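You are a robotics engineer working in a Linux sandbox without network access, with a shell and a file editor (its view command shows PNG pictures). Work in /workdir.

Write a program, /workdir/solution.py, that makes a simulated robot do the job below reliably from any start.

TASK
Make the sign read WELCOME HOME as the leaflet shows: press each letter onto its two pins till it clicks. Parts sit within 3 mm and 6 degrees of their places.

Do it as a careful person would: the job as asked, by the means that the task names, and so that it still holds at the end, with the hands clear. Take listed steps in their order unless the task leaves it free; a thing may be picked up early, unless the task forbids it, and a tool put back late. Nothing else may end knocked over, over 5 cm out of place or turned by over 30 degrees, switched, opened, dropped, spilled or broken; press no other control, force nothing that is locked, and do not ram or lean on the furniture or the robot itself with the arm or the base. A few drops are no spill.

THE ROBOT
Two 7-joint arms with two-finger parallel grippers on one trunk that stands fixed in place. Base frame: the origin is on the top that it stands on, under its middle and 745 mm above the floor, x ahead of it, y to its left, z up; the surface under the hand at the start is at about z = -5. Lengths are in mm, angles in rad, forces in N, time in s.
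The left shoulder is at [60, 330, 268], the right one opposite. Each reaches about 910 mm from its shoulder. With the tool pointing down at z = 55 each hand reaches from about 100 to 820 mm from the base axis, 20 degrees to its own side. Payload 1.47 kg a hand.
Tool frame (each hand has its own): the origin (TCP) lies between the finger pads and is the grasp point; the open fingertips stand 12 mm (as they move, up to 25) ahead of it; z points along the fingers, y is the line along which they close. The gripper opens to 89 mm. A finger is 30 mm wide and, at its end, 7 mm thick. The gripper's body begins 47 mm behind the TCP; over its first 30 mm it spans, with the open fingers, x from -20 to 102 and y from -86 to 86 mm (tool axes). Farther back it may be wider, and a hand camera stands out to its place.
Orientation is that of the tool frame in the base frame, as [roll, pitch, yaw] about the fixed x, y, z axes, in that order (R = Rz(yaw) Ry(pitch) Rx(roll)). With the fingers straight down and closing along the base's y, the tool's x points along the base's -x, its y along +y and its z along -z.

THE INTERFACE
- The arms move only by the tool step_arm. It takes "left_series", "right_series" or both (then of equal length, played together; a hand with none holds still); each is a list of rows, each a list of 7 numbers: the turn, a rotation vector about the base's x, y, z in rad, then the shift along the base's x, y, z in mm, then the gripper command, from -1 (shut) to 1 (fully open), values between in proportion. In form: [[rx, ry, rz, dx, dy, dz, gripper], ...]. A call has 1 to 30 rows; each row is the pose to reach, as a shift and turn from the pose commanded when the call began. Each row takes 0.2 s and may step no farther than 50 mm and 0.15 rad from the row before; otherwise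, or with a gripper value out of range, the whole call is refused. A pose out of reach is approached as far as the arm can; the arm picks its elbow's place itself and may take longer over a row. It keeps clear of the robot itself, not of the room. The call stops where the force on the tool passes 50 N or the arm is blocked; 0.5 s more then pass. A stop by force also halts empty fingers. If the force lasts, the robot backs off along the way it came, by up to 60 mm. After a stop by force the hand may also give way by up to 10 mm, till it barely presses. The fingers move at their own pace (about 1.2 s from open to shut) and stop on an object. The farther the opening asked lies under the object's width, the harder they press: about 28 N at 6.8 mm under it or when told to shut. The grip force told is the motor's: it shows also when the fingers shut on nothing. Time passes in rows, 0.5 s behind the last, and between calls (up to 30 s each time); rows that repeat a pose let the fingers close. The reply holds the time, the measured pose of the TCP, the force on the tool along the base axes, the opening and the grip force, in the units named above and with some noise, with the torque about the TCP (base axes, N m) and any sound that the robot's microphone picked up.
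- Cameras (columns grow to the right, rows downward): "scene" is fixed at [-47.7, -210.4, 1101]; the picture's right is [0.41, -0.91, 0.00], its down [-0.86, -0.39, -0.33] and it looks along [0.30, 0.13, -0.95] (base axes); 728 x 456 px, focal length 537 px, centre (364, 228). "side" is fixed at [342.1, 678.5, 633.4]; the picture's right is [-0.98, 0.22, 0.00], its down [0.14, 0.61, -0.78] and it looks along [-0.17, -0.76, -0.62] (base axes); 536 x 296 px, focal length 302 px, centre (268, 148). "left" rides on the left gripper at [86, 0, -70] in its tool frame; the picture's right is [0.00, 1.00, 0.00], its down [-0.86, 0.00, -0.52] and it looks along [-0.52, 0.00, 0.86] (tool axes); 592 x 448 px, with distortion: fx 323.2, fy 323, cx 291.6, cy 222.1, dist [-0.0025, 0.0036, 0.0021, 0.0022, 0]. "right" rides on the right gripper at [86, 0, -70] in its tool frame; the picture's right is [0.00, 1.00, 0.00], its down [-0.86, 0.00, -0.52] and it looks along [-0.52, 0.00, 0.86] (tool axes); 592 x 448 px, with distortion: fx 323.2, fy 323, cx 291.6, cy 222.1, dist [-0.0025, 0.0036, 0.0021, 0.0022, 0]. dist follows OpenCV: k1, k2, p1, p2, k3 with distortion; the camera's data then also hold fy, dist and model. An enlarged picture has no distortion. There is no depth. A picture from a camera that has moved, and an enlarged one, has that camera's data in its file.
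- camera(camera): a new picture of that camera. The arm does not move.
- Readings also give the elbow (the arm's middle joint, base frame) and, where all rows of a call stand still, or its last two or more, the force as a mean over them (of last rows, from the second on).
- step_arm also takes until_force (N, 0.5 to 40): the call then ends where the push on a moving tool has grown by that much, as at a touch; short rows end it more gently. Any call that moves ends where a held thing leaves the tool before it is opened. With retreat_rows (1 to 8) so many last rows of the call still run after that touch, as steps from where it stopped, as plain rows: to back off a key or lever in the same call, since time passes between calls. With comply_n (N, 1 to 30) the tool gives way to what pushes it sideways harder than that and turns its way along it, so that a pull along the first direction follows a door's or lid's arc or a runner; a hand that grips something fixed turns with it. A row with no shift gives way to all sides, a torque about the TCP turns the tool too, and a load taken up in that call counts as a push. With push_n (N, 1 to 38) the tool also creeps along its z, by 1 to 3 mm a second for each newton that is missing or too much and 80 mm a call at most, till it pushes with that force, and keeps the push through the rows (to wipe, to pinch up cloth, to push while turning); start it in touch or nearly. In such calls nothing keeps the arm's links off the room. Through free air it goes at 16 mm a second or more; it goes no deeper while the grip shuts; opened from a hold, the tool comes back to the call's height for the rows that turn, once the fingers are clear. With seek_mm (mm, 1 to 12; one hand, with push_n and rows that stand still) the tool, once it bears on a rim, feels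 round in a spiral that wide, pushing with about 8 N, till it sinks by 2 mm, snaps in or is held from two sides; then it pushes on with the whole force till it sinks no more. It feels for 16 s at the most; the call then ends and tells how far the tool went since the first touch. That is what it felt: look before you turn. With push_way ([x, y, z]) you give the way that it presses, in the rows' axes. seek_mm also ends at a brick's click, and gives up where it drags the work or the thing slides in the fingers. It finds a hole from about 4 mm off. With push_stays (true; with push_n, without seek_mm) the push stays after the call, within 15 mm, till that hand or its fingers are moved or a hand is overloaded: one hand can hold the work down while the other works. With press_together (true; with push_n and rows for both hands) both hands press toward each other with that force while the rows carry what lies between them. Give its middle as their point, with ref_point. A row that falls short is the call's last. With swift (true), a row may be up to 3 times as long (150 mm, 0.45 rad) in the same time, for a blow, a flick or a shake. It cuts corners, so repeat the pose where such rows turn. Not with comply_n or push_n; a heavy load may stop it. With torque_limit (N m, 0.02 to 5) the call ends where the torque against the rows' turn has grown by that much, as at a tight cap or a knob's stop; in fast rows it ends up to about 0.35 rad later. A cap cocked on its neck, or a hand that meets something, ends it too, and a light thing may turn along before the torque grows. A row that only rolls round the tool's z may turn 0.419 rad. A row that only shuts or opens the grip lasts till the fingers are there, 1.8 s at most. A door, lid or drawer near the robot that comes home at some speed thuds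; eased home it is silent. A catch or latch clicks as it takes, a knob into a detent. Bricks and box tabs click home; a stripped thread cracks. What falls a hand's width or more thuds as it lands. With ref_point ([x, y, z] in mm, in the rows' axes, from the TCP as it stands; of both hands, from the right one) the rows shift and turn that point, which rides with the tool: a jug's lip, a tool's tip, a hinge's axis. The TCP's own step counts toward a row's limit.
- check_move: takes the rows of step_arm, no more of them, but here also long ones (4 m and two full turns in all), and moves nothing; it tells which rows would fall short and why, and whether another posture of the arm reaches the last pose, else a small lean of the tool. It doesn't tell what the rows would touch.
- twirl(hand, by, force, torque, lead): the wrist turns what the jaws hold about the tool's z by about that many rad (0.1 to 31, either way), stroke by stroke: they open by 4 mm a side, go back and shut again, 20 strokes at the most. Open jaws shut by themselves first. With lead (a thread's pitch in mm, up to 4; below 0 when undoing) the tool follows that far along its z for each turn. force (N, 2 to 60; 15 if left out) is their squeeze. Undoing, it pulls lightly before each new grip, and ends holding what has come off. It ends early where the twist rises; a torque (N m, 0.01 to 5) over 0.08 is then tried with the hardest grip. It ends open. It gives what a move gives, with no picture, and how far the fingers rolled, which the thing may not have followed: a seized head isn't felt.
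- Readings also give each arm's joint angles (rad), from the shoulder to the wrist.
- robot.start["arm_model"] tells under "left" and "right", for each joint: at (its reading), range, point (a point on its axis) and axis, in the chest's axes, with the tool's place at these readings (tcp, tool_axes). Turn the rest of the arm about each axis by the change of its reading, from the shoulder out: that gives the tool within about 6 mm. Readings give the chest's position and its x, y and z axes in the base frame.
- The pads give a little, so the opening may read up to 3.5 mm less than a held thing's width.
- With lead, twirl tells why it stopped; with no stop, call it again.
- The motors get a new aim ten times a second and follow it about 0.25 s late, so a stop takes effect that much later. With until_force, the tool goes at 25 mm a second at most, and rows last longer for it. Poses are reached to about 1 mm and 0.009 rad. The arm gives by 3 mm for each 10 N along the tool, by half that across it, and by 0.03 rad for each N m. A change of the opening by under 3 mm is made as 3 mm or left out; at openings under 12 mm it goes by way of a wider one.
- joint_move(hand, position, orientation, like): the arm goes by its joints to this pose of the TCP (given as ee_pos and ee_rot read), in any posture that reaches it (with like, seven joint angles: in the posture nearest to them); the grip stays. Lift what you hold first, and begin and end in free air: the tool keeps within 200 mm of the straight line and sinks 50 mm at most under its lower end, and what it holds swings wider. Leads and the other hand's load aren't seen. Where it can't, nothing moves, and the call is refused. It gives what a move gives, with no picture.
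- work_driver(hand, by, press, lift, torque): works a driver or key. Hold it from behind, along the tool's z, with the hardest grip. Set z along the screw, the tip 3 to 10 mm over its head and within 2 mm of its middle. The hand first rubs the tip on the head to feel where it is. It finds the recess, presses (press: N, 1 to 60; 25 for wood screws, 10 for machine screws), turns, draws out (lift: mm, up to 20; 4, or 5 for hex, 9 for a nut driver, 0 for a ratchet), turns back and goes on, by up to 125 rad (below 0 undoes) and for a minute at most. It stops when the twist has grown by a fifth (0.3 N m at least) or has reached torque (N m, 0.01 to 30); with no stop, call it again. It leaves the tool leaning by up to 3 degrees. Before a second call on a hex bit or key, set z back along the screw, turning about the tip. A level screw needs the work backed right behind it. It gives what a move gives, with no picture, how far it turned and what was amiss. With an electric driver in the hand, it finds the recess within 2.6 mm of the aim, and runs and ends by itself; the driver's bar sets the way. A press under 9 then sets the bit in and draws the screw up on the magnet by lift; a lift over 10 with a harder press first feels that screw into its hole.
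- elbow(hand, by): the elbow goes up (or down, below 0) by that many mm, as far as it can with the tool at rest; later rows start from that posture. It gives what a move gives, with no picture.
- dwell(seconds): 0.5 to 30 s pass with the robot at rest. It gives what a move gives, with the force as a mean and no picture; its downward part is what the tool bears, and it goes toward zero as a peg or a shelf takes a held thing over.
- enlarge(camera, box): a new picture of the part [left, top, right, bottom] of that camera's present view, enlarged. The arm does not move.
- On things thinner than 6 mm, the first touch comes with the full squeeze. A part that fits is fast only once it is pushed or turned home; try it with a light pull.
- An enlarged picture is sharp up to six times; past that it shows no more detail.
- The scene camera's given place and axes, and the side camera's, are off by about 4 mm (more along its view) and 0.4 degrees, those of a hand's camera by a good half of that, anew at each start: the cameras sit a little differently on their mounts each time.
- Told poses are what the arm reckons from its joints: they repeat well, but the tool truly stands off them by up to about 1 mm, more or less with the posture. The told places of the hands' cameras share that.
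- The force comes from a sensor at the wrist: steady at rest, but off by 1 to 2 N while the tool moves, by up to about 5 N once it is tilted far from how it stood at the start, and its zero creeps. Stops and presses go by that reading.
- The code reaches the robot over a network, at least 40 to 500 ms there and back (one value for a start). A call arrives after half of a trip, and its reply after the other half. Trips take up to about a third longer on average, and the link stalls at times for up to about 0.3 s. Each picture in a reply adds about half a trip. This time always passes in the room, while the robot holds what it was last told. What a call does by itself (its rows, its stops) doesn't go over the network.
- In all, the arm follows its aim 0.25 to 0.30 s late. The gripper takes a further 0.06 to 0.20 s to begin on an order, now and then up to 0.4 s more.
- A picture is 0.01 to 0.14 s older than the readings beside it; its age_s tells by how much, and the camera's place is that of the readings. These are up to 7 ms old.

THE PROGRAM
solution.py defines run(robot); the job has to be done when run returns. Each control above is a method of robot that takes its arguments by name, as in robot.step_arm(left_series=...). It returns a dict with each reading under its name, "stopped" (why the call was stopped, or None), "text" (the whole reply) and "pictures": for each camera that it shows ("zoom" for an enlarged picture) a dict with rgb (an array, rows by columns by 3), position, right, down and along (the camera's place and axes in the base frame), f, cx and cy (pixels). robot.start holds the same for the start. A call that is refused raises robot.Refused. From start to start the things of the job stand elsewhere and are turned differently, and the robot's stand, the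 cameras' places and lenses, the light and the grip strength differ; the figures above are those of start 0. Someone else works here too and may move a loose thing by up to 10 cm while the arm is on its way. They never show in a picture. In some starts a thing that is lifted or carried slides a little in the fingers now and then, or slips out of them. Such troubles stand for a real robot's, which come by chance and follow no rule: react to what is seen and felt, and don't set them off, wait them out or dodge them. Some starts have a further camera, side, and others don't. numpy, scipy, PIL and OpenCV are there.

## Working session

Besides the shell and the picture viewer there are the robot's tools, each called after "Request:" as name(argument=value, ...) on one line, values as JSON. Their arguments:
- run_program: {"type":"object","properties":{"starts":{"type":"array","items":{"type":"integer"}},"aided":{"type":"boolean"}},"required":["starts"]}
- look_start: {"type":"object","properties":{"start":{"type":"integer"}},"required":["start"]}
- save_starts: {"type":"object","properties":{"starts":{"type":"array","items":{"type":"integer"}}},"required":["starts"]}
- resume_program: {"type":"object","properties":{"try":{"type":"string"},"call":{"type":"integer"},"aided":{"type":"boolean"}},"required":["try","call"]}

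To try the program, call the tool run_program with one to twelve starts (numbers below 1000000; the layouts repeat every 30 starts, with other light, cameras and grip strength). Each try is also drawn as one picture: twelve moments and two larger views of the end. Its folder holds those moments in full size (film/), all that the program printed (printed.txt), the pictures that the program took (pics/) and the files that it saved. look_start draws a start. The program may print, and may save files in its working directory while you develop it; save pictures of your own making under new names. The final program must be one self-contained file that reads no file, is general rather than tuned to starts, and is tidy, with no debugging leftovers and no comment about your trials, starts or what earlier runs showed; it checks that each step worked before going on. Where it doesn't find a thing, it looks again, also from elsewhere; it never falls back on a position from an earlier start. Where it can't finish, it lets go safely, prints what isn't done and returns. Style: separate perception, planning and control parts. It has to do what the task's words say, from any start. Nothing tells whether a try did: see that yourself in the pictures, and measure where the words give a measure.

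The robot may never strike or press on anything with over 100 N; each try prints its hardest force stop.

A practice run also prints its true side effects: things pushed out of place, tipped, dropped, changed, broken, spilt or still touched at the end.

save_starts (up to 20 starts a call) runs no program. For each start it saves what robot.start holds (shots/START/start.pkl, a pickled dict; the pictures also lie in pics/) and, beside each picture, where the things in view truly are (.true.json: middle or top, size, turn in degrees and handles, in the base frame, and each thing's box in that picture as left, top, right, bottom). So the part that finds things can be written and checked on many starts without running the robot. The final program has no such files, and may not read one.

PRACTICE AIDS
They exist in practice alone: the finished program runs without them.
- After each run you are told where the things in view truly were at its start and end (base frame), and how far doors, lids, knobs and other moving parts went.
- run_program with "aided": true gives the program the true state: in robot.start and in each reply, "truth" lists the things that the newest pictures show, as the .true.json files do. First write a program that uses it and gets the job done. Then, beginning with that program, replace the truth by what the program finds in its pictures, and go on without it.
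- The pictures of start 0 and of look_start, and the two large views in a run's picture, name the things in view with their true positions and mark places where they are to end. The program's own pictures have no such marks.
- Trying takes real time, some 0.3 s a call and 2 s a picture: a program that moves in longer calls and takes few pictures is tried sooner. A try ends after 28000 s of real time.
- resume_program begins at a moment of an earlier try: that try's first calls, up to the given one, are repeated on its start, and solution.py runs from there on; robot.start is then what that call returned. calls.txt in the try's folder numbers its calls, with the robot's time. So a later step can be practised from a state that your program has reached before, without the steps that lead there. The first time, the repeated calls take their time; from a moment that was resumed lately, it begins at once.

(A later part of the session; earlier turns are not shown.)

View /workdir/dev/ov0.png

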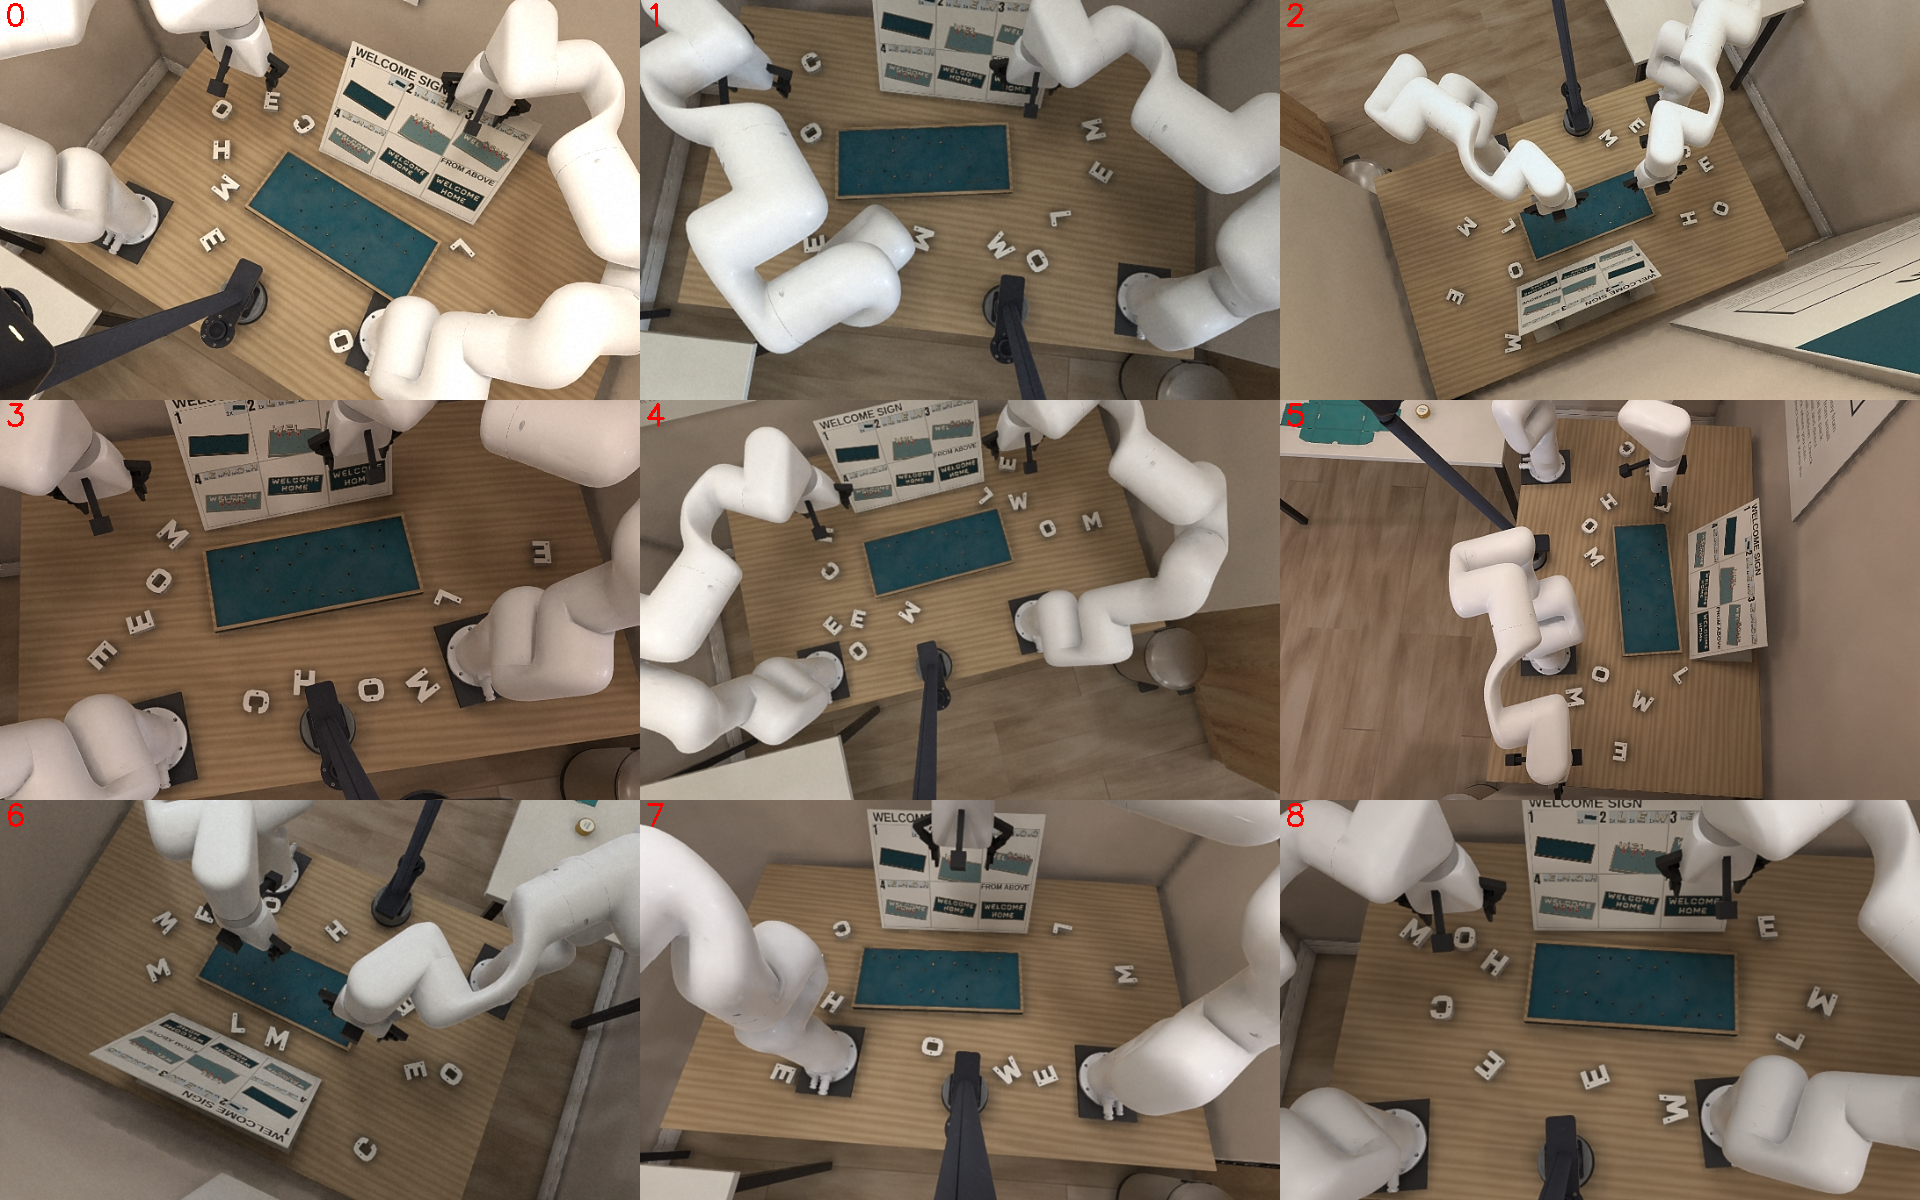

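View /workdir/dev/ov9.png

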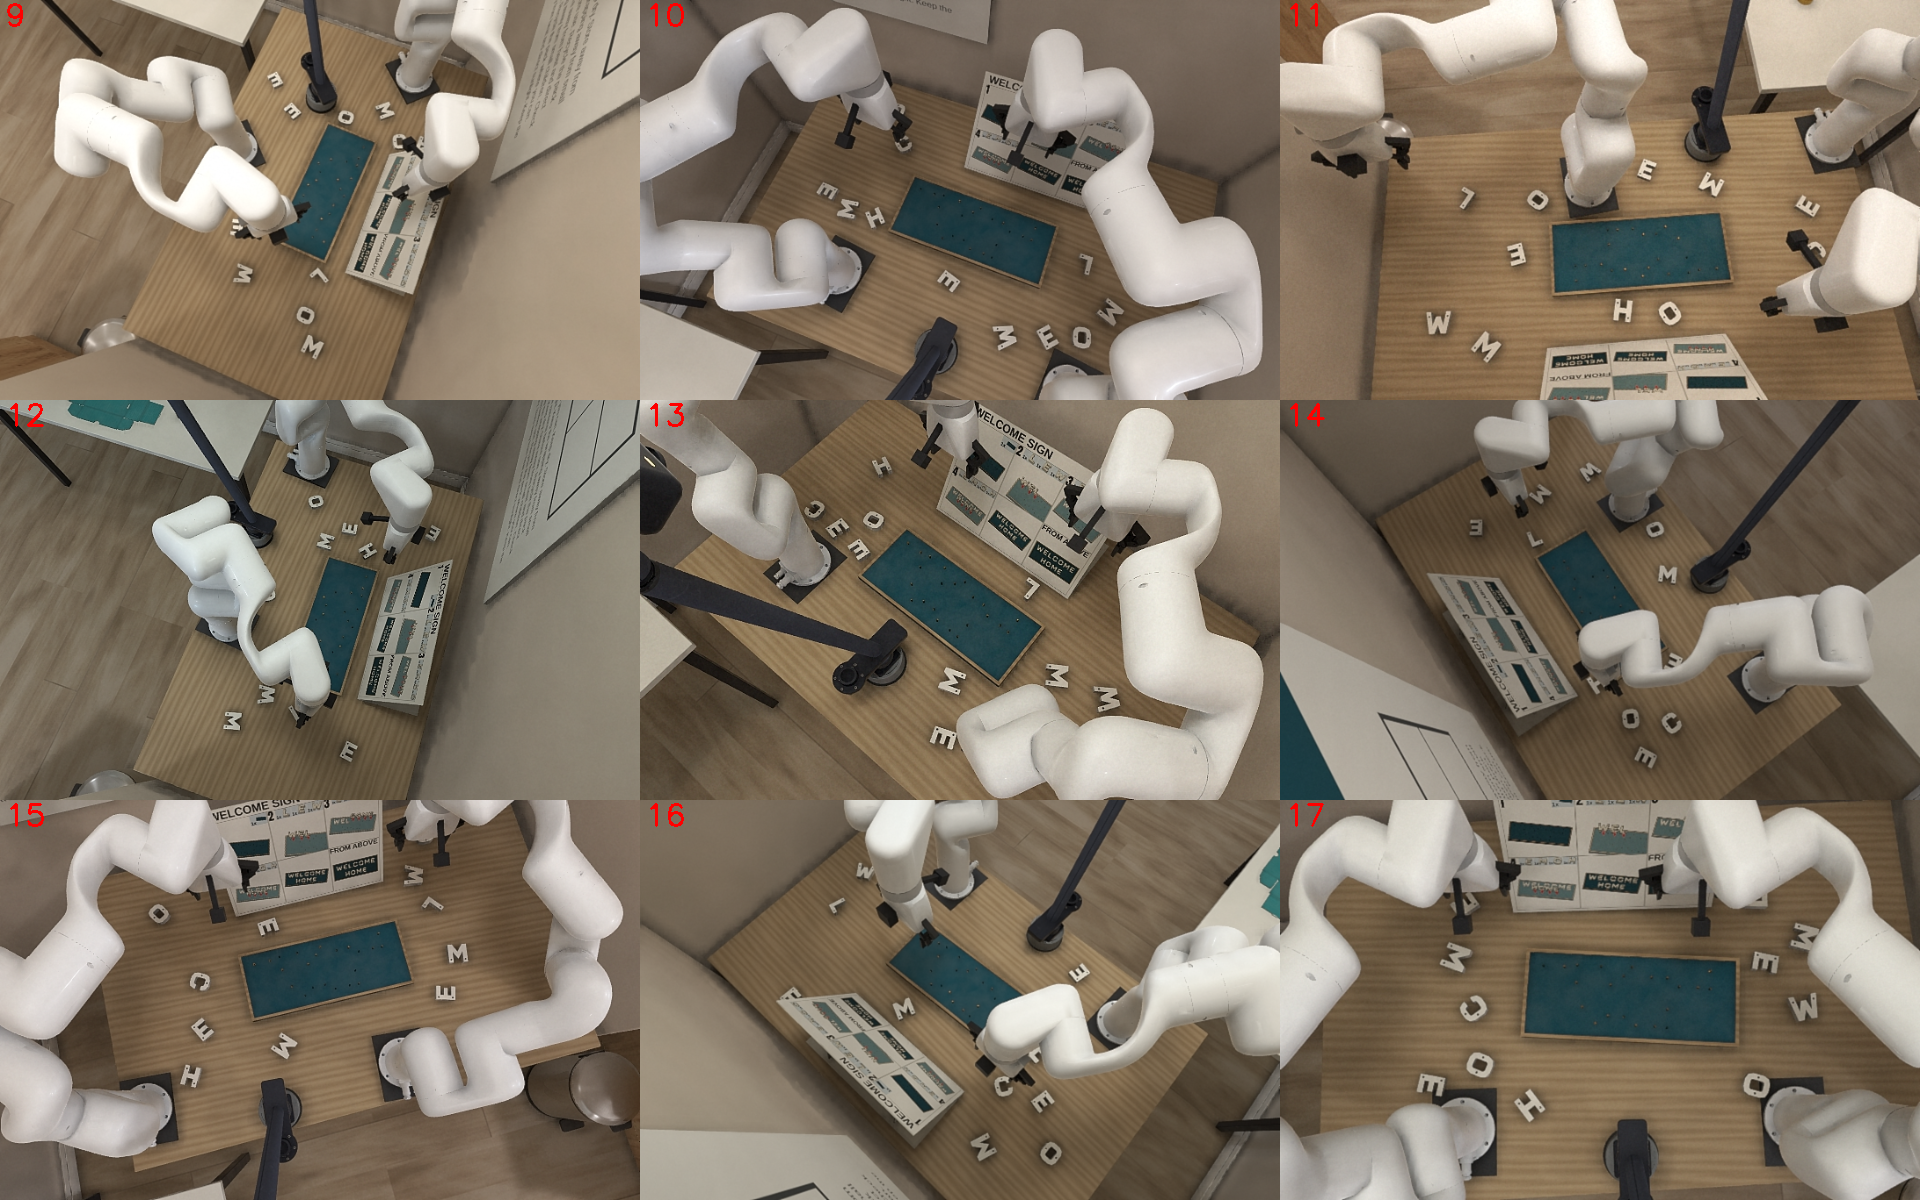

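View /workdir/dev/ov18.png

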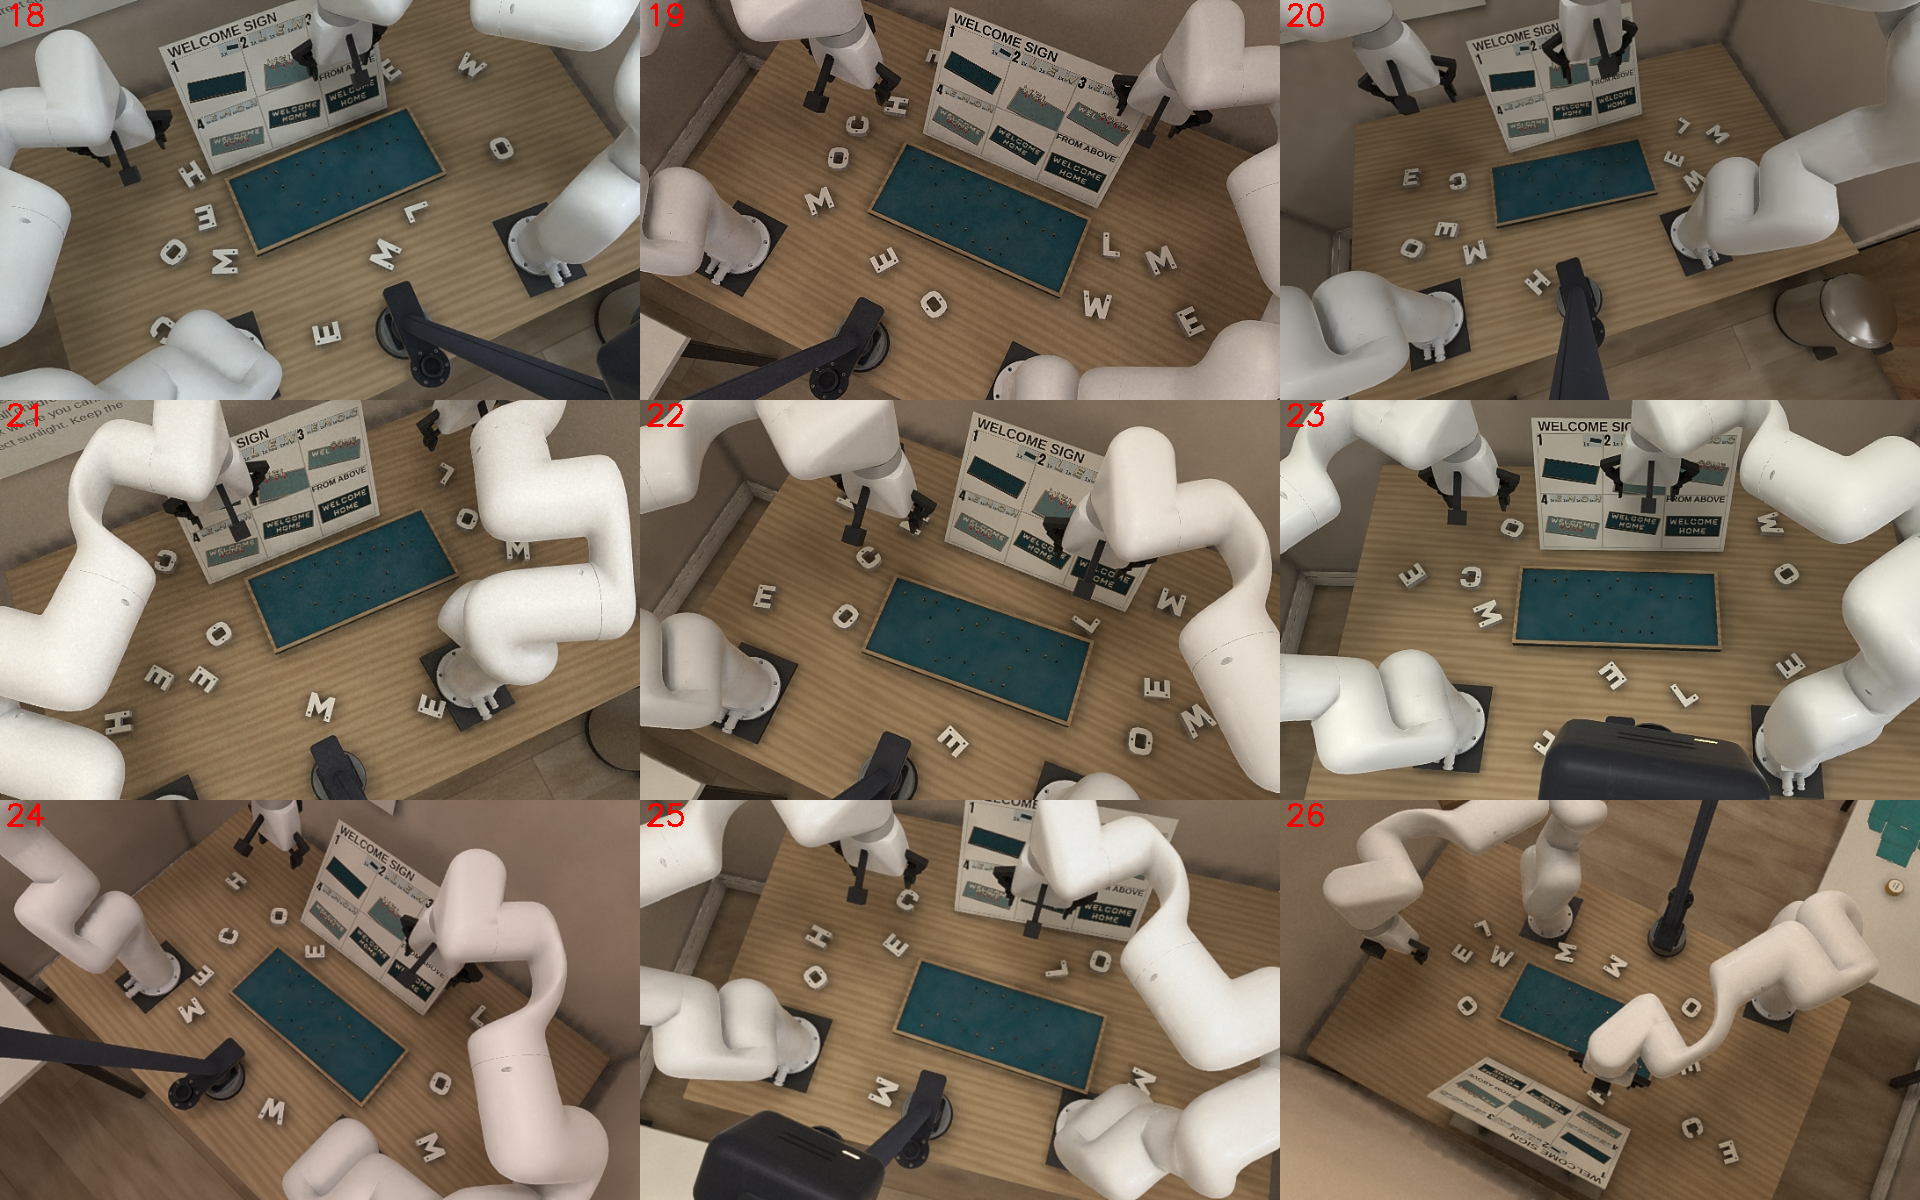

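```bash
cd /workdir; cat > dev/xlib.py <<'E'
import numpy as np, pickle, time
from scipy.spatial.transform import Rotation as Rot
np.set_printoptions(precision=2,suppress=True,linewidth=200)
def down(yaw):
    return Rot.from_euler('z',yaw).as_matrix()@np.diag([-1.,1,-1])
class X:
    def __init__(s,robot):
        s.r=robot; s.last=robot.start; s.g={'left':1,'right':1}; s.n=0
    def pose(s,h):
        return np.array(s.last[h+'_ee_pos']),Rot.from_euler('xyz',s.last[h+'_ee_rot']).as_matrix()
    def show(s,h,tag=''):
        l=s.last
        print(tag,'t',l['time_s'],l[h+'_ee_pos'],l[h+'_ee_rot'],'F',l[h+'_wrist_force'],'T',l[h+'_torque'],'w',l[h+'_grip_width'],l[h+'_finger_force'],l[h+'_joint angles'],l['stopped'],{k:v for k,v in l.items() if not k.startswith(('left_','right_','chest')) and k not in('text','pictures','truth','time_s','stopped','arm_model')},list(l.get('pictures',{})))
    def go(s,h,p,R=None,g=None,step=40,tag='',**kw):
        p0,R0=s.pose(h)
        if R is None:R=R0
        if g is not None:s.g[h]=g
        rv=Rot.from_matrix(R@R0.T).as_rotvec(); d=np.array(p)-p0
        n=int(max(1,np.ceil(np.linalg.norm(d)/step),np.ceil(np.linalg.norm(rv)/0.14)))
        rows=[[*(rv*i/n),*(d*i/n),s.g[h]] for i in range(1,n+1)]
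        s.last=s.r.step_arm(**{h+'_series':[[float(v) for v in r] for r in rows]},**kw); s.show(h,tag)
        return s.last
    def rel(s,h,d,g=None,n=1,tag='',rv=(0,0,0),**kw):
        if g is not None:s.g[h]=g
        rows=[[*(np.array(rv)*i/n),*(np.array(d)*i/n),s.g[h]] for i in range(1,n+1)]
        s.last=s.r.step_arm(**{h+'_series':[[float(v) for v in r] for r in rows]},**kw); s.show(h,tag)
        return s.last
    def pic(s,c,name,box=None):
        r=s.r.camera(camera=c) if box is None else s.r.enlarge(camera=c,box=box)
        p=r['pictures'][c if box is None else 'zoom']
        pickle.dump({'pic':p,'state':{k:v for k,v in s.last.items() if k!='pictures'},'reply':{k:v for k,v in r.items() if k!='pictures'}},open(name+'.pkl','wb'))
        print(name,{k:(v if k!='rgb' else v.shape) for k,v in p.items()})
        return p,r
E
cat dev/xlib.py > solution.py; cat >> solution.py <<'E'
def run(robot):
    x=X(robot)
    print(robot.start.get('truth'))
    x.go('right',[420,-293,320]); print(x.last['text'])
    x.go('right',[300,-560,250],down(0))
    x.go('left',[300,350,250],down(0))
    p,r=x.pic('scene','sc'); print(r['text'])
    p,r=x.pic('scene','leaf',[360,40,620,260]); print(r['text'])
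    x.pic('scene','leaf2',[470,170,580,255])
    x.pic('scene','scz',[0,0,728,456])
    x.pic('right','r0')
    x.go('left',[310,220,100],down(0))
    x.pic('left','h')
    x.pic('left','hz',[196,124,396,324])
    x.pic('left','hfull',[0,0,592,448])
    x.go('left',[290,-30,110],down(0))
    x.pic('left','b')
    x.pic('left','bz',[196,124,396,324])
    x.go('left',[230,-130,260],down(0))
    x.pic('left','b2')
    x.pic('left','b2z',[0,0,592,448])
E
```

```text
(no output)
```

Request:
run_program(starts=[0], aided=true)

```text
start 0: the program ran to its end; ended at 16 s after 18 calls; force stops 0; side effects: none; picture: runs/003_start0/film.png
truly, at the start (base frame, mm): sign board middle [255.0, -132.0, 8.0], turned -99.0 degrees; wooden w letter middle [108.0, -456.0, 3.0], turned -4.0 degrees; wooden e letter middle [95.0, 129.0, 3.0], turned -120.0 degrees; wooden l letter middle [314.0, -415.0, 3.0], turned 153.0 degrees; wooden c letter middle [459.0, 63.0, 3.0], turned 61.0 degrees; wooden o letter middle [10.0, -238.0, 3.0], turned -136.0 degrees; wooden m letter middle [223.0, 164.0, 3.0], turned 166.0 degrees; wooden e letter middle [183.0, -525.0, 3.0], turned -116.0 degrees; wooden h letter middle [308.0, 220.0, 3.0], turned 116.0 degrees; wooden o letter middle [410.0, 273.0, 3.0], turned -96.0 degrees; wooden m letter middle [153.0, -608.0, 3.0], turned -175.0 degrees; wooden e letter middle [486.0, 168.0, 3.0], turned -72.0 degrees; sign leaflet middle [495.0, -215.0, 128.0], turned -93.0 degrees
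truly, at the end (base frame, mm): sign board middle [255.0, -132.0, 8.0], turned -99.0 degrees; wooden w letter middle [108.0, -456.0, 3.0], turned -4.0 degrees; wooden e letter middle [95.0, 129.0, 3.0], turned -120.0 degrees; wooden l letter middle [314.0, -415.0, 3.0], turned 153.0 degrees; wooden c letter middle [459.0, 63.0, 3.0], turned 61.0 degrees; wooden o letter middle [10.0, -238.0, 3.0], turned -136.0 degrees; wooden m letter middle [223.0, 164.0, 3.0], turned 166.0 degrees; wooden e letter middle [183.0, -525.0, 3.0], turned -116.0 degrees; wooden h letter middle [308.0, 220.0, 3.0], turned 116.0 degrees; wooden o letter middle [410.0, 273.0, 3.0], turned -96.0 degrees; wooden m letter middle [153.0, -608.0, 3.0], turned -175.0 degrees; wooden e letter middle [486.0, 168.0, 3.0], turned -72.0 degrees; sign leaflet middle [495.0, -215.0, 128.0], turned -93.0 degrees
.7] [3.138, -0.003, -3.14] F [0.1, 0.2, -0.1] T [-0.03, 0.01, -0.01] w 88.8 0.0 [0.935, -0.546, -0.59, 2.876, -0.424, 0.784, -2.412] None {"left joints allow a turn about the tool's z of": [1.222, -6.283]} []
h {'position': array([225.2, 220.8, 170.4]), 'right': array([0., 1., 0.]), 'down': array([ 0.86, -0.  ,  0.51]), 'along': array([ 0.51,  0.  , -0.86]), 'f': 323.2, 'cx': 291.6, 'cy': 222.1, 'fy': 323.0, 'dist': array([-0.,  0.,  0.,  0.,  0.]), 'model': 'radial', 'age_s': 0.044, 'rgb': (448, 592, 3)}
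hz {'position': array([225.2, 221. , 170.4]), 'right': array([0., 1., 0.]), 'down': array([ 0.86, -0.  ,  0.51]), 'along': array([ 0.51,  0.  , -0.86]), 'f': 726.3, 'cx': 286.6, 'cy': 221.3, 'age_s': 0.037, 'rgb': (450, 592, 3)}
hfull {'position': array([225.4, 220.2, 170.2]), 'right': array([0., 1., 0.]), 'down': array([ 0.86, -0.  ,  0.51]), 'along': array([ 0.51,  0.  , -0.86]), 'f': 323.1, 'cx': 293.6, 'cy': 224.6, 'age_s': 0.03, 'rgb': (450, 592, 3)}
 t 12.9 [290.8, -29.2, 110.2] [-3.14, 0.002, 3.142] F [0.0, -0.1, -0.1] T [0.03, 0.01, -0.01] w 88.8 0.0 [1.33, 0.038, -0.33, 2.37, 0.019, 0.731, -2.155] None {"left joints allow a turn about the tool's z of": [0.873, -5.236]} []
b {'position': array([205.7, -28.6, 180.6]), 'right': array([ 0.,  1., -0.]), 'down': array([0.86, 0.  , 0.52]), 'along': array([ 0.52, -0.  , -0.86]), 'f': 323.2, 'cx': 291.6, 'cy': 222.1, 'fy': 323.0, 'dist': array([-0.,  0.,  0.,  0.,  0.]), 'model': 'radial', 'age_s': 0.027, 'rgb': (448, 592, 3)}
bz {'position': array([205.7, -28.6, 180.6]), 'right': array([ 0.,  1., -0.]), 'down': array([0.86, 0.  , 0.52]), 'along': array([ 0.52, -0.  , -0.86]), 'f': 726.3, 'cx': 286.6, 'cy': 221.3, 'age_s': 0.03, 'rgb': (450, 592, 3)}
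 t 15.6 [230.2, -130.8, 259.2] [-3.14, 0.002, 3.142] F [0.1, 0.2, -0.4] T [-0.04, 0.01, -0.01] w 88.8 0.1 [1.4, 0.052, -0.187, 1.892, 0.01, 1.196, -1.93] None {"left joints allow a turn about the tool's z of": [1.047, -4.887]} []
b2 {'position': array([ 145.2, -130.3,  329.6]), 'right': array([ 0.,  1., -0.]), 'down': array([0.86, 0.  , 0.52]), 'along': array([ 0.52, -0.  , -0.86]), 'f': 323.2, 'cx': 291.6, 'cy': 222.1, 'fy': 323.0, 'dist': array([-0.,  0.,  0.,  0.,  0.]), 'model': 'radial', 'age_s': 0.017, 'rgb': (448, 592, 3)}
b2z {'position': array([ 145.2, -130.3,  329.7]), 'right': array([ 0.,  1., -0.]), 'down': array([0.86, 0.  , 0.52]), 'along': array([ 0.52, -0.  , -0.86]), 'f': 323.1, 'cx': 293.6, 'cy': 224.6, 'age_s': 0.034, 'rgb': (450, 592, 3)}
```

```bash
cd /workdir/runs/003_start0; ls . pics film; cat calls.txt | cut -c1-200; head -c 9000 printed.txt
```

```text
.:
b.pkl
b2.pkl
b2z.pkl
bz.pkl
calls.txt
film
film.png
h.pkl
hfull.pkl
hz.pkl
leaf.pkl
leaf2.pkl
pics
printed.txt
r0.pkl
sc.pkl
scz.pkl
solution.py

film:
00_0s.png
01_0s.png
02_7s.png
03_7s.png
04_7s.png
05_7s.png
06_7s.png
07_13s.png
08_13s.png
09_13s.png
10_16s.png
11_16s.png

pics:
000_left.json
000_left.png
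000_right.json
000_right.png
000_scene.json
000_scene.png
000_side.json
000_side.png
005_scene.json
005_scene.png
006_zoom.json
006_zoom.png
007_zoom.json
007_zoom.png
008_zoom.json
008_zoom.png
009_right.json
009_right.png
011_left.json
011_left.png
012_zoom.json
012_zoom.png
013_zoom.json
013_zoom.png
016_left.json
016_left.png
017_zoom.json
017_zoom.png
019_left.json
019_left.png
020_zoom.json
020_zoom.png
1 1.2 s step_arm
2 4.2 s step_arm
3 7.1 s step_arm
4 7.2 s camera
5 7.3 s enlarge
6 7.5 s enlarge
7 7.7 s enlarge
8 7.8 s camera
9 9.6 s step_arm
10 9.7 s camera
11 9.8 s enlarge
12 10.0 s enlarge
13 12.9 s step_arm
14 13.0 s camera
15 13.2 s enlarge
16 15.6 s step_arm
17 15.7 s camera
18 15.9 s enlarge
[{'name': 'sign board', 'centre': [255.0, -132.0, 8.0], 'size': [440.0, 184.0, 26.0], 'yaw': -99.0, 'tilt': 0, 'foot_top_z': [-5.0, 21.0]}, {'name': 'wooden w letter', 'centre': [108.0, -456.0, 3.0], 'size': [58.0, 50.0, 16.0], 'yaw': -4.0, 'tilt': 0, 'foot_top_z': [-5.0, 11.0]}, {'name': 'wooden e letter', 'centre': [95.0, 129.0, 3.0], 'size': [36.0, 50.0, 16.0], 'yaw': -120.0, 'tilt': 0, 'foot_top_z': [-5.0, 11.0]}, {'name': 'wooden l letter', 'centre': [314.0, -415.0, 3.0], 'size': [34.0, 50.0, 16.0], 'yaw': 153.0, 'tilt': 0, 'foot_top_z': [-5.0, 11.0]}, {'name': 'wooden c letter', 'centre': [459.0, 63.0, 3.0], 'size': [44.0, 50.0, 16.0], 'yaw': 61.0, 'tilt': 0, 'foot_top_z': [-5.0, 11.0]}, {'name': 'wooden o letter', 'centre': [10.0, -238.0, 3.0], 'size': [44.0, 50.0, 16.0], 'yaw': -136.0, 'tilt': 0, 'foot_top_z': [-5.0, 11.0]}, {'name': 'wooden m letter', 'centre': [223.0, 164.0, 3.0], 'size': [50.0, 50.0, 16.0], 'yaw': 166.0, 'tilt': 0, 'foot_top_z': [-5.0, 11.0]}, {'name': 'wooden e letter', 'centre': [183.0, -525.0, 3.0], 'size': [36.0, 50.0, 16.0], 'yaw': -116.0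, 'tilt': 0, 'foot_top_z': [-5.0, 11.0]}, {'name': 'wooden h letter', 'centre': [308.0, 220.0, 3.0], 'size': [40.0, 50.0, 16.0], 'yaw': 116.0, 'tilt': 0, 'foot_top_z': [-5.0, 11.0]}, {'name': 'wooden o letter', 'centre': [410.0, 273.0, 3.0], 'size': [44.0, 50.0, 16.0], 'yaw': -96.0, 'tilt': 0, 'foot_top_z': [-5.0, 11.0]}, {'name': 'wooden m letter', 'centre': [153.0, -608.0, 3.0], 'size': [50.0, 50.0, 16.0], 'yaw': -175.0, 'tilt': 0, 'foot_top_z': [-5.0, 11.0]}, {'name': 'wooden e letter', 'centre': [486.0, 168.0, 3.0], 'size': [36.0, 50.0, 16.0], 'yaw': -72.0, 'tilt': 0, 'foot_top_z': [-5.0, 11.0]}, {'name': 'sign leaflet', 'centre': [495.0, -215.0, 128.0], 'size': [420.0, 193.0, 265.0], 'yaw': -93.0, 'tilt': 0, 'foot_top_z': [-5.0, 260.0]}]
 t 1.2 [420.1, -293.6, 319.6] [3.142, 0.003, -3.14] F [-0.2, -0.4, -0.5] T [0.07, -0.03, 0.01] w 88.8 0.1 [1.365, -0.777, -0.876, 2.131, -0.571, 1.569, -2.487] None {"right joints allow a turn about the tool's z of": [6.109, -1.222]} []
time_s: 1.2
left_ee_pos: [370.1, 127.9, 315.6]
left_ee_rot: [-3.141, -0.002, 3.141]
left_wrist_force: [0.3, 0.0, 0.2]
left_torque: [0.0, 0.05, 0.0]
left_grip_width: 88.8
left_finger_force: 0.0
left_joint angles: [1.023, -0.401, -0.367, 2.154, -0.143, 1.367, -2.428]
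left_elbow: [39.9, 399.2, 556.9]
right_ee_pos: [420.1, -293.6, 319.6]
right_ee_rot: [3.142, 0.003, -3.14]
right_wrist_force: [-0.2, -0.4, -0.5]
right_torque: [0.07, -0.03, 0.01]
right_grip_width: 88.8
right_finger_force: 0.1
right_joint angles: [1.365, -0.777, -0.876, 2.131, -0.571, 1.569, -2.487]
right_elbow: [61.9, -515.9, 500.9]
right joints allow a turn about the tool's z of: [6.109, -1.222]
chest position: [-0.1, 0.1, 268.0]
chest axes: [[1.0, -0.0001, 0.0], [0.0001, 1.0, 0.0], [0.0, 0.0, 1.0]]
 t 4.2 [300.6, -559.2, 249.8] [3.142, -0.002, -3.14] F [0.1, 0.0, 0.0] T [0.0, 0.01, 0.01] w 88.8 0.1 [0.813, -1.333, -0.942, 2.332, -0.949, 1.827, -2.981] None {"right joints allow a turn about the tool's z of": [6.283, -0.349]} []
 t 7.1 [300.0, 349.8, 250.5] [-3.141, 0.0, 3.141] F [0.0, -0.3, -0.2] T [0.04, 0.0, -0.01] w 88.8 0.0 [0.693, -1.03, -0.543, 2.625, -0.461, 1.485, -2.709] None {"left joints allow a turn about the tool's z of": [1.396, -6.283]} []
sc {'position': array([ -47.7, -210.4, 1101. ]), 'right': array([ 0.41, -0.91,  0.  ]), 'down': array([-0.86, -0.39, -0.33]), 'along': array([ 0.3 ,  0.13, -0.95]), 'f': 537.1, 'cx': 364.0, 'cy': 228.0, 'age_s': 0.028, 'rgb': (456, 728, 3)}
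taken
leaf {'position': array([ -47.7, -210.4, 1101. ]), 'right': array([ 0.41, -0.91,  0.  ]), 'down': array([-0.86, -0.39, -0.33]), 'along': array([ 0.3 ,  0.13, -0.95]), 'f': 1113.3, 'cx': 102.8, 'cy': 389.7, 'age_s': 0.021, 'rgb': (456, 728, 3)}
2.07 times; it has an f, cx and cy of its own
leaf2 {'position': array([ -47.7, -210.4, 1101. ]), 'right': array([ 0.41, -0.91,  0.  ]), 'down': array([-0.86, -0.39, -0.33]), 'along': array([ 0.3 ,  0.13, -0.95]), 'f': 2881.6, 'cx': -499.7, 'cy': 311.2, 'age_s': 0.034, 'rgb': (456, 728, 3)}
scz {'position': array([ -47.7, -210.4, 1101. ]), 'right': array([ 0.41, -0.91,  0.  ]), 'down': array([-0.86, -0.39, -0.33]), 'along': array([ 0.3 ,  0.13, -0.95]), 'f': 537.1, 'cx': 364.0, 'cy': 228.0, 'age_s': 0.037, 'rgb': (456, 728, 3)}
r0 {'position': array([ 215.1, -559.9,  320.9]), 'right': array([0., 1., 0.]), 'down': array([ 0.86, -0.  ,  0.51]), 'along': array([ 0.51,  0.  , -0.86]), 'f': 323.2, 'cx': 291.6, 'cy': 222.1, 'fy': 323.0, 'dist': array([-0.,  0.,  0.,  0.,  0.]), 'model': 'radial', 'age_s': 0.036, 'rgb': (448, 592, 3)}
 t 9.6 [309.9, 220.6, 99.7] [3.138, -0.003, -3.14] F [0.1, 0.2, -0.1] T [-0.03, 0.01, -0.01] w 88.8 0.0 [0.935, -0.546, -0.59, 2.876, -0.424, 0.784, -2.412] None {"left joints allow a turn about the tool's z of": [1.222, -6.283]} []
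h {'position': array([225.2, 220.8, 170.4]), 'right': array([0., 1., 0.]), 'down': array([ 0.86, -0.  ,  0.51]), 'along': array([ 0.51,  0.  , -0.86]), 'f': 323.2, 'cx': 291.6, 'cy': 222.1, 'fy': 323.0, 'dist': array([-0.,  0.,  0.,  0.,  0.]), 'model': 'radial', 'age_s': 0.044, 'rgb': (448, 592, 3)}
hz {'position': array([225.2, 221. , 170.4]), 'right': array([0., 1., 0.]), 'down': array([ 0.86, -0.  ,  0.51]), 'along': array([ 0.51,  0.  , -0.86]), 'f': 726.3, 'cx': 286.6, 'cy': 221.3, 'age_s': 0.037, 'rgb': (450, 592, 3)}
hfull {'position': array([225.4, 220.2, 170.2]), 'right': array([0., 1., 0.]), 'down': array([ 0.86, -0.  ,  0.51]), 'along': array([ 0.51,  0.  , -0.86]), 'f': 323.1, 'cx': 293.6, 'cy': 224.6, 'age_s': 0.03, 'rgb': (450, 592, 3)}
 t 12.9 [290.8, -29.2, 110.2] [-3.14, 0.002, 3.142] F [0.0, -0.1, -0.1] T [0.03, 0.01, -0.01] w 88.8 0.0 [1.33, 0.038, -0.33, 2.37, 0.019, 0.731, -2.155] None {"left joints allow a turn about the tool's z of": [0.873, -5.236]} []
b {'position': array([205.7, -28.6, 180.6]), 'right': array([ 0.,  1., -0.]), 'down': array([0.86, 0.  , 0.52]), 'along': array([ 0.52, -0.  , -0.86]), 'f': 323.2, 'cx': 291.6, 'cy': 222.1, 'fy': 323.0, 'dist': array([-0.,  0.,  0.,  0.,  0.]), 'model': 'radial', 'age_s': 0.027, 'rgb': (448, 592, 3)}
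bz {'position': array([205.7, -28.6, 180.6]), 'right': array([ 0.,  1., -0.]), 'down': array([0.86, 0.  , 0.52]), 'along': array([ 0.52, -0.  , -0.86]), 'f': 726.3, 'cx': 286.6, 'cy': 221.3, 'age_s': 0.03, 'rgb': (450, 592, 3)}
 t 15.6 [230.2, -130.8, 259.2] [-3.14, 0.002, 3.142] F [0.1, 0.2, -0.4] T [-0.04, 0.01, -0.01] w 88.8 0.1 [1.4, 0.052, -0.187, 1.892, 0.01, 1.196, -1.93] None {"left joints allow a turn about the tool's z of": [1.047, -4.887]} []
b2 {'position': array([ 145.2, -130.3,  329.6]), 'right': array([ 0.,  1., -0.]), 'down': array([0.86, 0.  , 0.52]), 'along': array([ 0.52, -0.  , -0.86]), 'f': 323.2, 'cx': 291.6, 'cy': 222.1, 'fy': 323.0, 'dist': array([-0.,  0.,  0.,  0.,  0.]), 'model': 'radial', 'age_s': 0.017, 'rgb': (448, 592, 3)}
b2z {'position': array([ 145.2, -130.3,  329.7]), 'right': array([ 0.,  1., -0.]), 'down': array([0.86, 0.  , 0.52]), 'along': array([ 0.52, -0.  , -0.86]), 'f': 323.1, 'cx': 293.6, 'cy': 224.6, 'age_s': 0.034, 'rgb': (450, 592, 3)}
```

View /workdir/runs/003_start0/film.png

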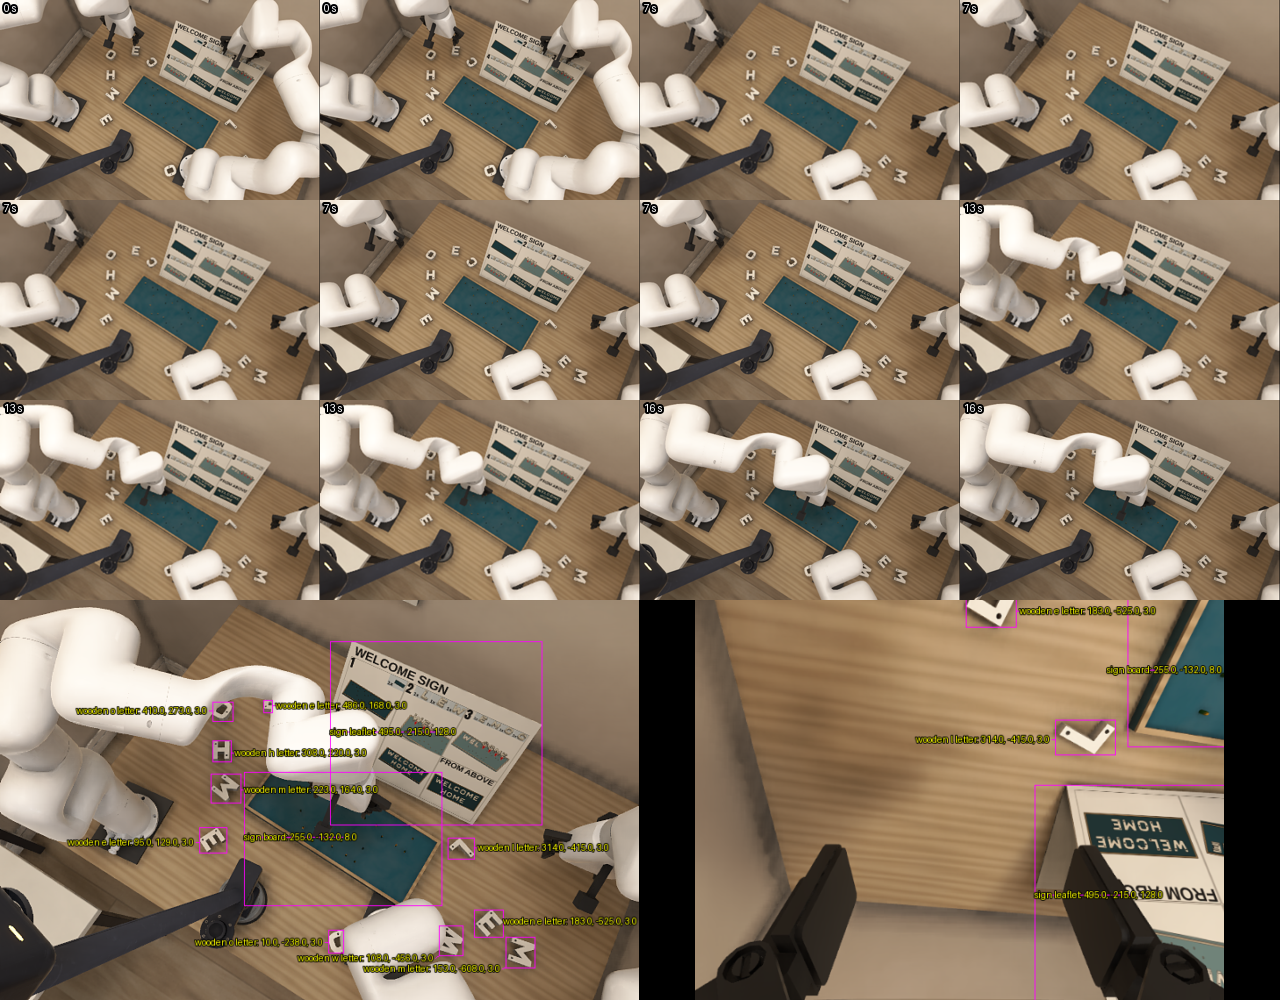

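```bash
cd /workdir; cat > dev/mont.py <<'E'
import sys,cv2,numpy as np
out=sys.argv[1]; nc=int(sys.argv[2]); sc=float(sys.argv[3])
ims=[cv2.imread(f) for f in sys.argv[4:]]
ims=[cv2.resize(i,None,fx=sc,fy=sc,interpolation=cv2.INTER_AREA) for i in ims]
H=max(i.shape[0] for i in ims);W=max(i.shape[1] for i in ims)
nr=(len(ims)+nc-1)//nc
o=np.zeros((nr*H,nc*W,3),np.uint8)
for k,i in enumerate(ims):
    cv2.putText(i,sys.argv[4+k].split('/')[-1][:-4],(3,14),0,0.45,(0,0,255),1)
    o[k//nc*H:k//nc*H+i.shape[0],k%nc*W:k%nc*W+i.shape[1]]=i
cv2.imwrite(out,o)
E
cd runs/003_start0/pics; python3 ../../../dev/mont.py /workdir/dev/m.png 2 1 006_zoom.png 007_zoom.png 011_left.png 012_zoom.png 017_zoom.png 019_left.png
```

```text
(no output)
```

View /workdir/dev/m.png

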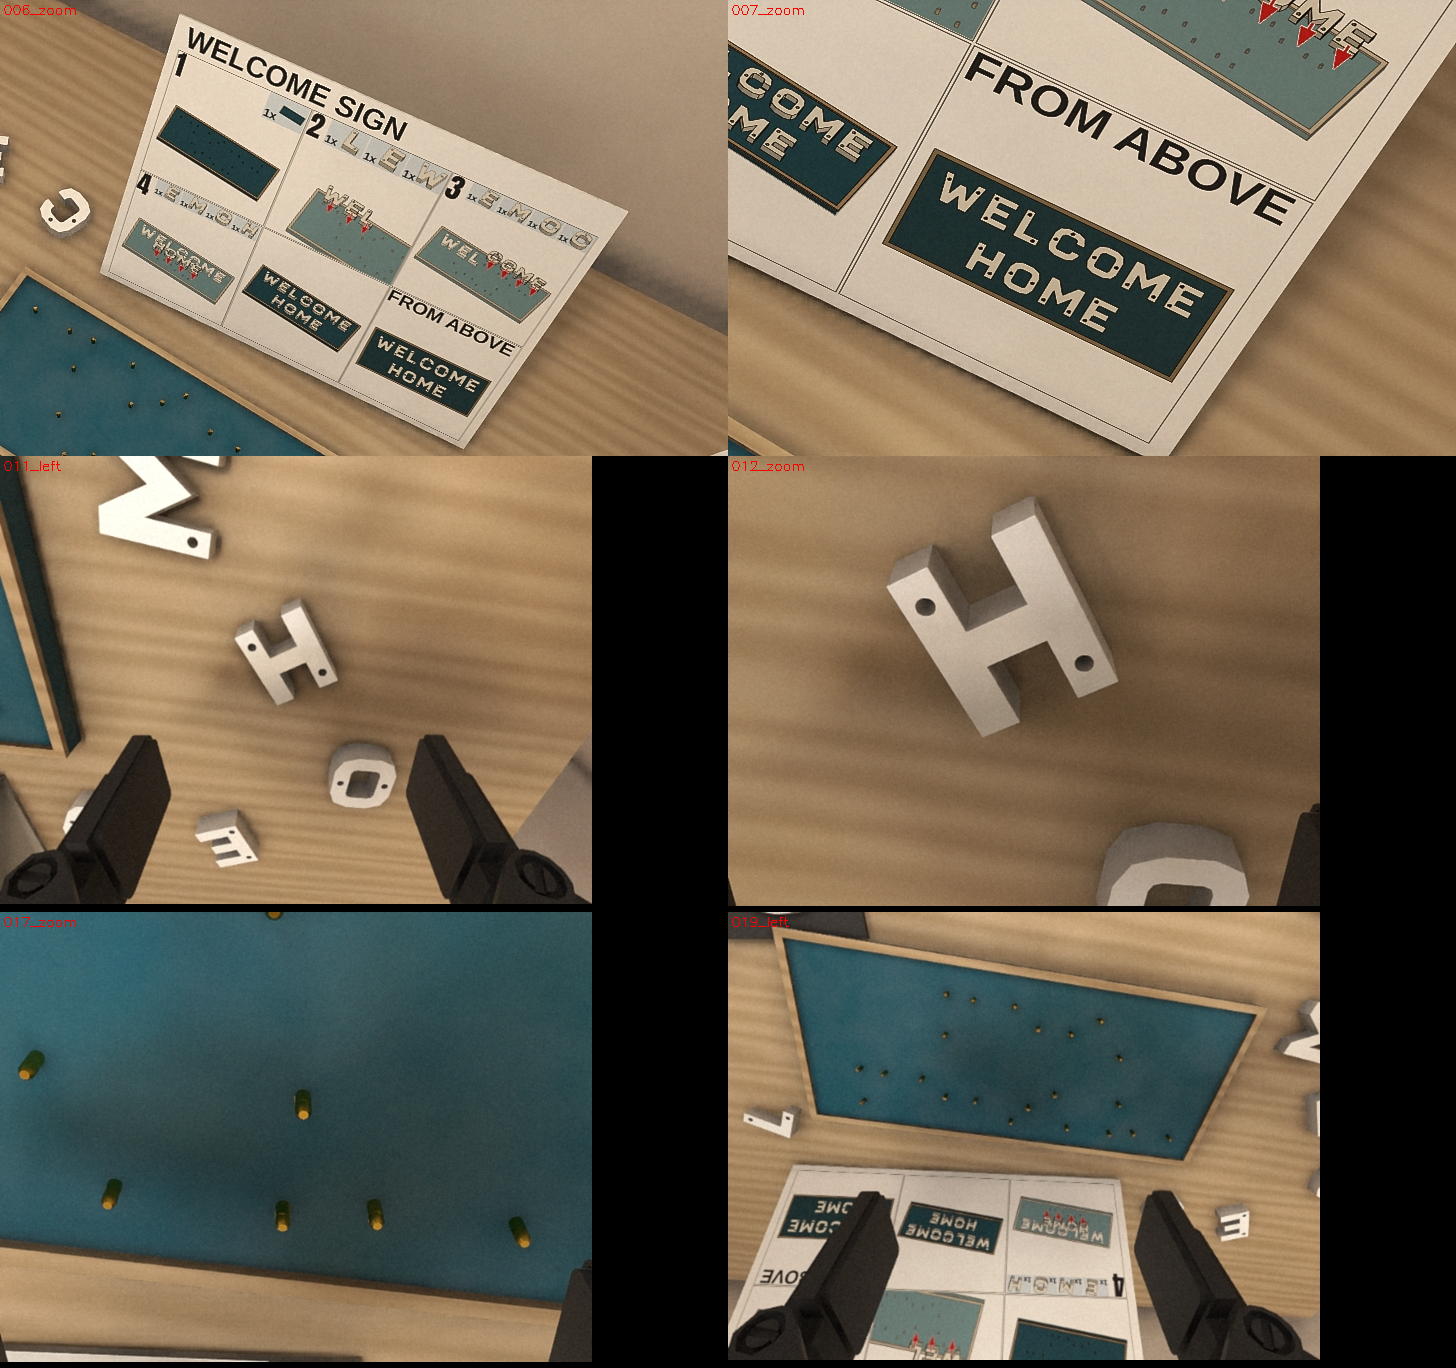

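```bash
cd /workdir; cat dev/xlib.py > solution.py; cat >> solution.py <<'E'
def proj(p,P):
    d=np.array(P)-p['position']; z=d@p['along']
    return np.array([p['cx']+p['f']*(d@p['right'])/z,p['cy']+p['f']*(d@p['down'])/z]),p['f']/z
def run(robot):
    x=X(robot)
    x.go('right',[330,-450,300],down(0))
    x.go('left',[330,330,300],down(0))
    x.pic('scene','sc');x.pic('side','sd')
    T=Rot.from_euler('y',0.54).as_matrix()@down(0)
    for h,ls in (('right',[('W',319,-515),('E',352,-427),('M',544,-413),('L',440,-256)]),('left',[('H',529,330),('M2',527,168),('C',409,227),('O',267,215)])):
        for n,a,b in ls:
            cam=np.array([a,b,8+190.])
            x.go(h,cam-T@[86,0,-70],T)
            x.last=robot.dwell(seconds=1)
            p,r=x.pic(h,'L_'+n,[222,152,362,292])
        x.go(h,[300,330 if h=='left' else -450,300],down(0))
    k=0
    for h,ps in (('left',[(230,-66,260,0),(305,60,200,-1.57),(305,-150,200,1.2),(290,50,80,0),(290,-60,80,0),(290,-170,80,0),(305,-100,80,-1.57),(305,60,80,-1.57),(305,-30,80,1.2)]),('right',[(230,-66,260,0),(305,-200,200,1.57),(305,0,200,-1.2),(290,-170,80,0),(290,-60,80,0),(290,50,80,0),(305,-30,80,1.57),(305,-190,80,1.57)])):
        for a,b,c,y in ps:
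            x.go(h,[a,b,c],down(y)); x.last=robot.dwell(seconds=1)
            x.pic(h,f'B_{h}_{k}'); k+=1
        x.go(h,[300,330 if h=='left' else -450,300],down(0))
    x.go('left',[330,200,350],down(-2.6)); x.pic('left','mast0')
    x.go('left',[300,200,450],down(-2.6)@Rot.from_euler('y',-0.7).as_matrix()); x.pic('left','mast1')
    x.go('left',[330,200,350],down(-2.6))
    x.go('left',[330,200,150],down(-1.5))
    for tgt in ([10,-238,20],[60,-100,20],[0,0,100],[95,129,20],[100,210,20],[300,-500,20]):
        p0,R0=x.pose('left'); d=np.array(tgt)-p0
        r=robot.check_move(left_series=[[0,0,0,d[0],d[1],0,1],[0,0,0,*d,1]])
        print(tgt,r)
E
```

```text
(no output)
```

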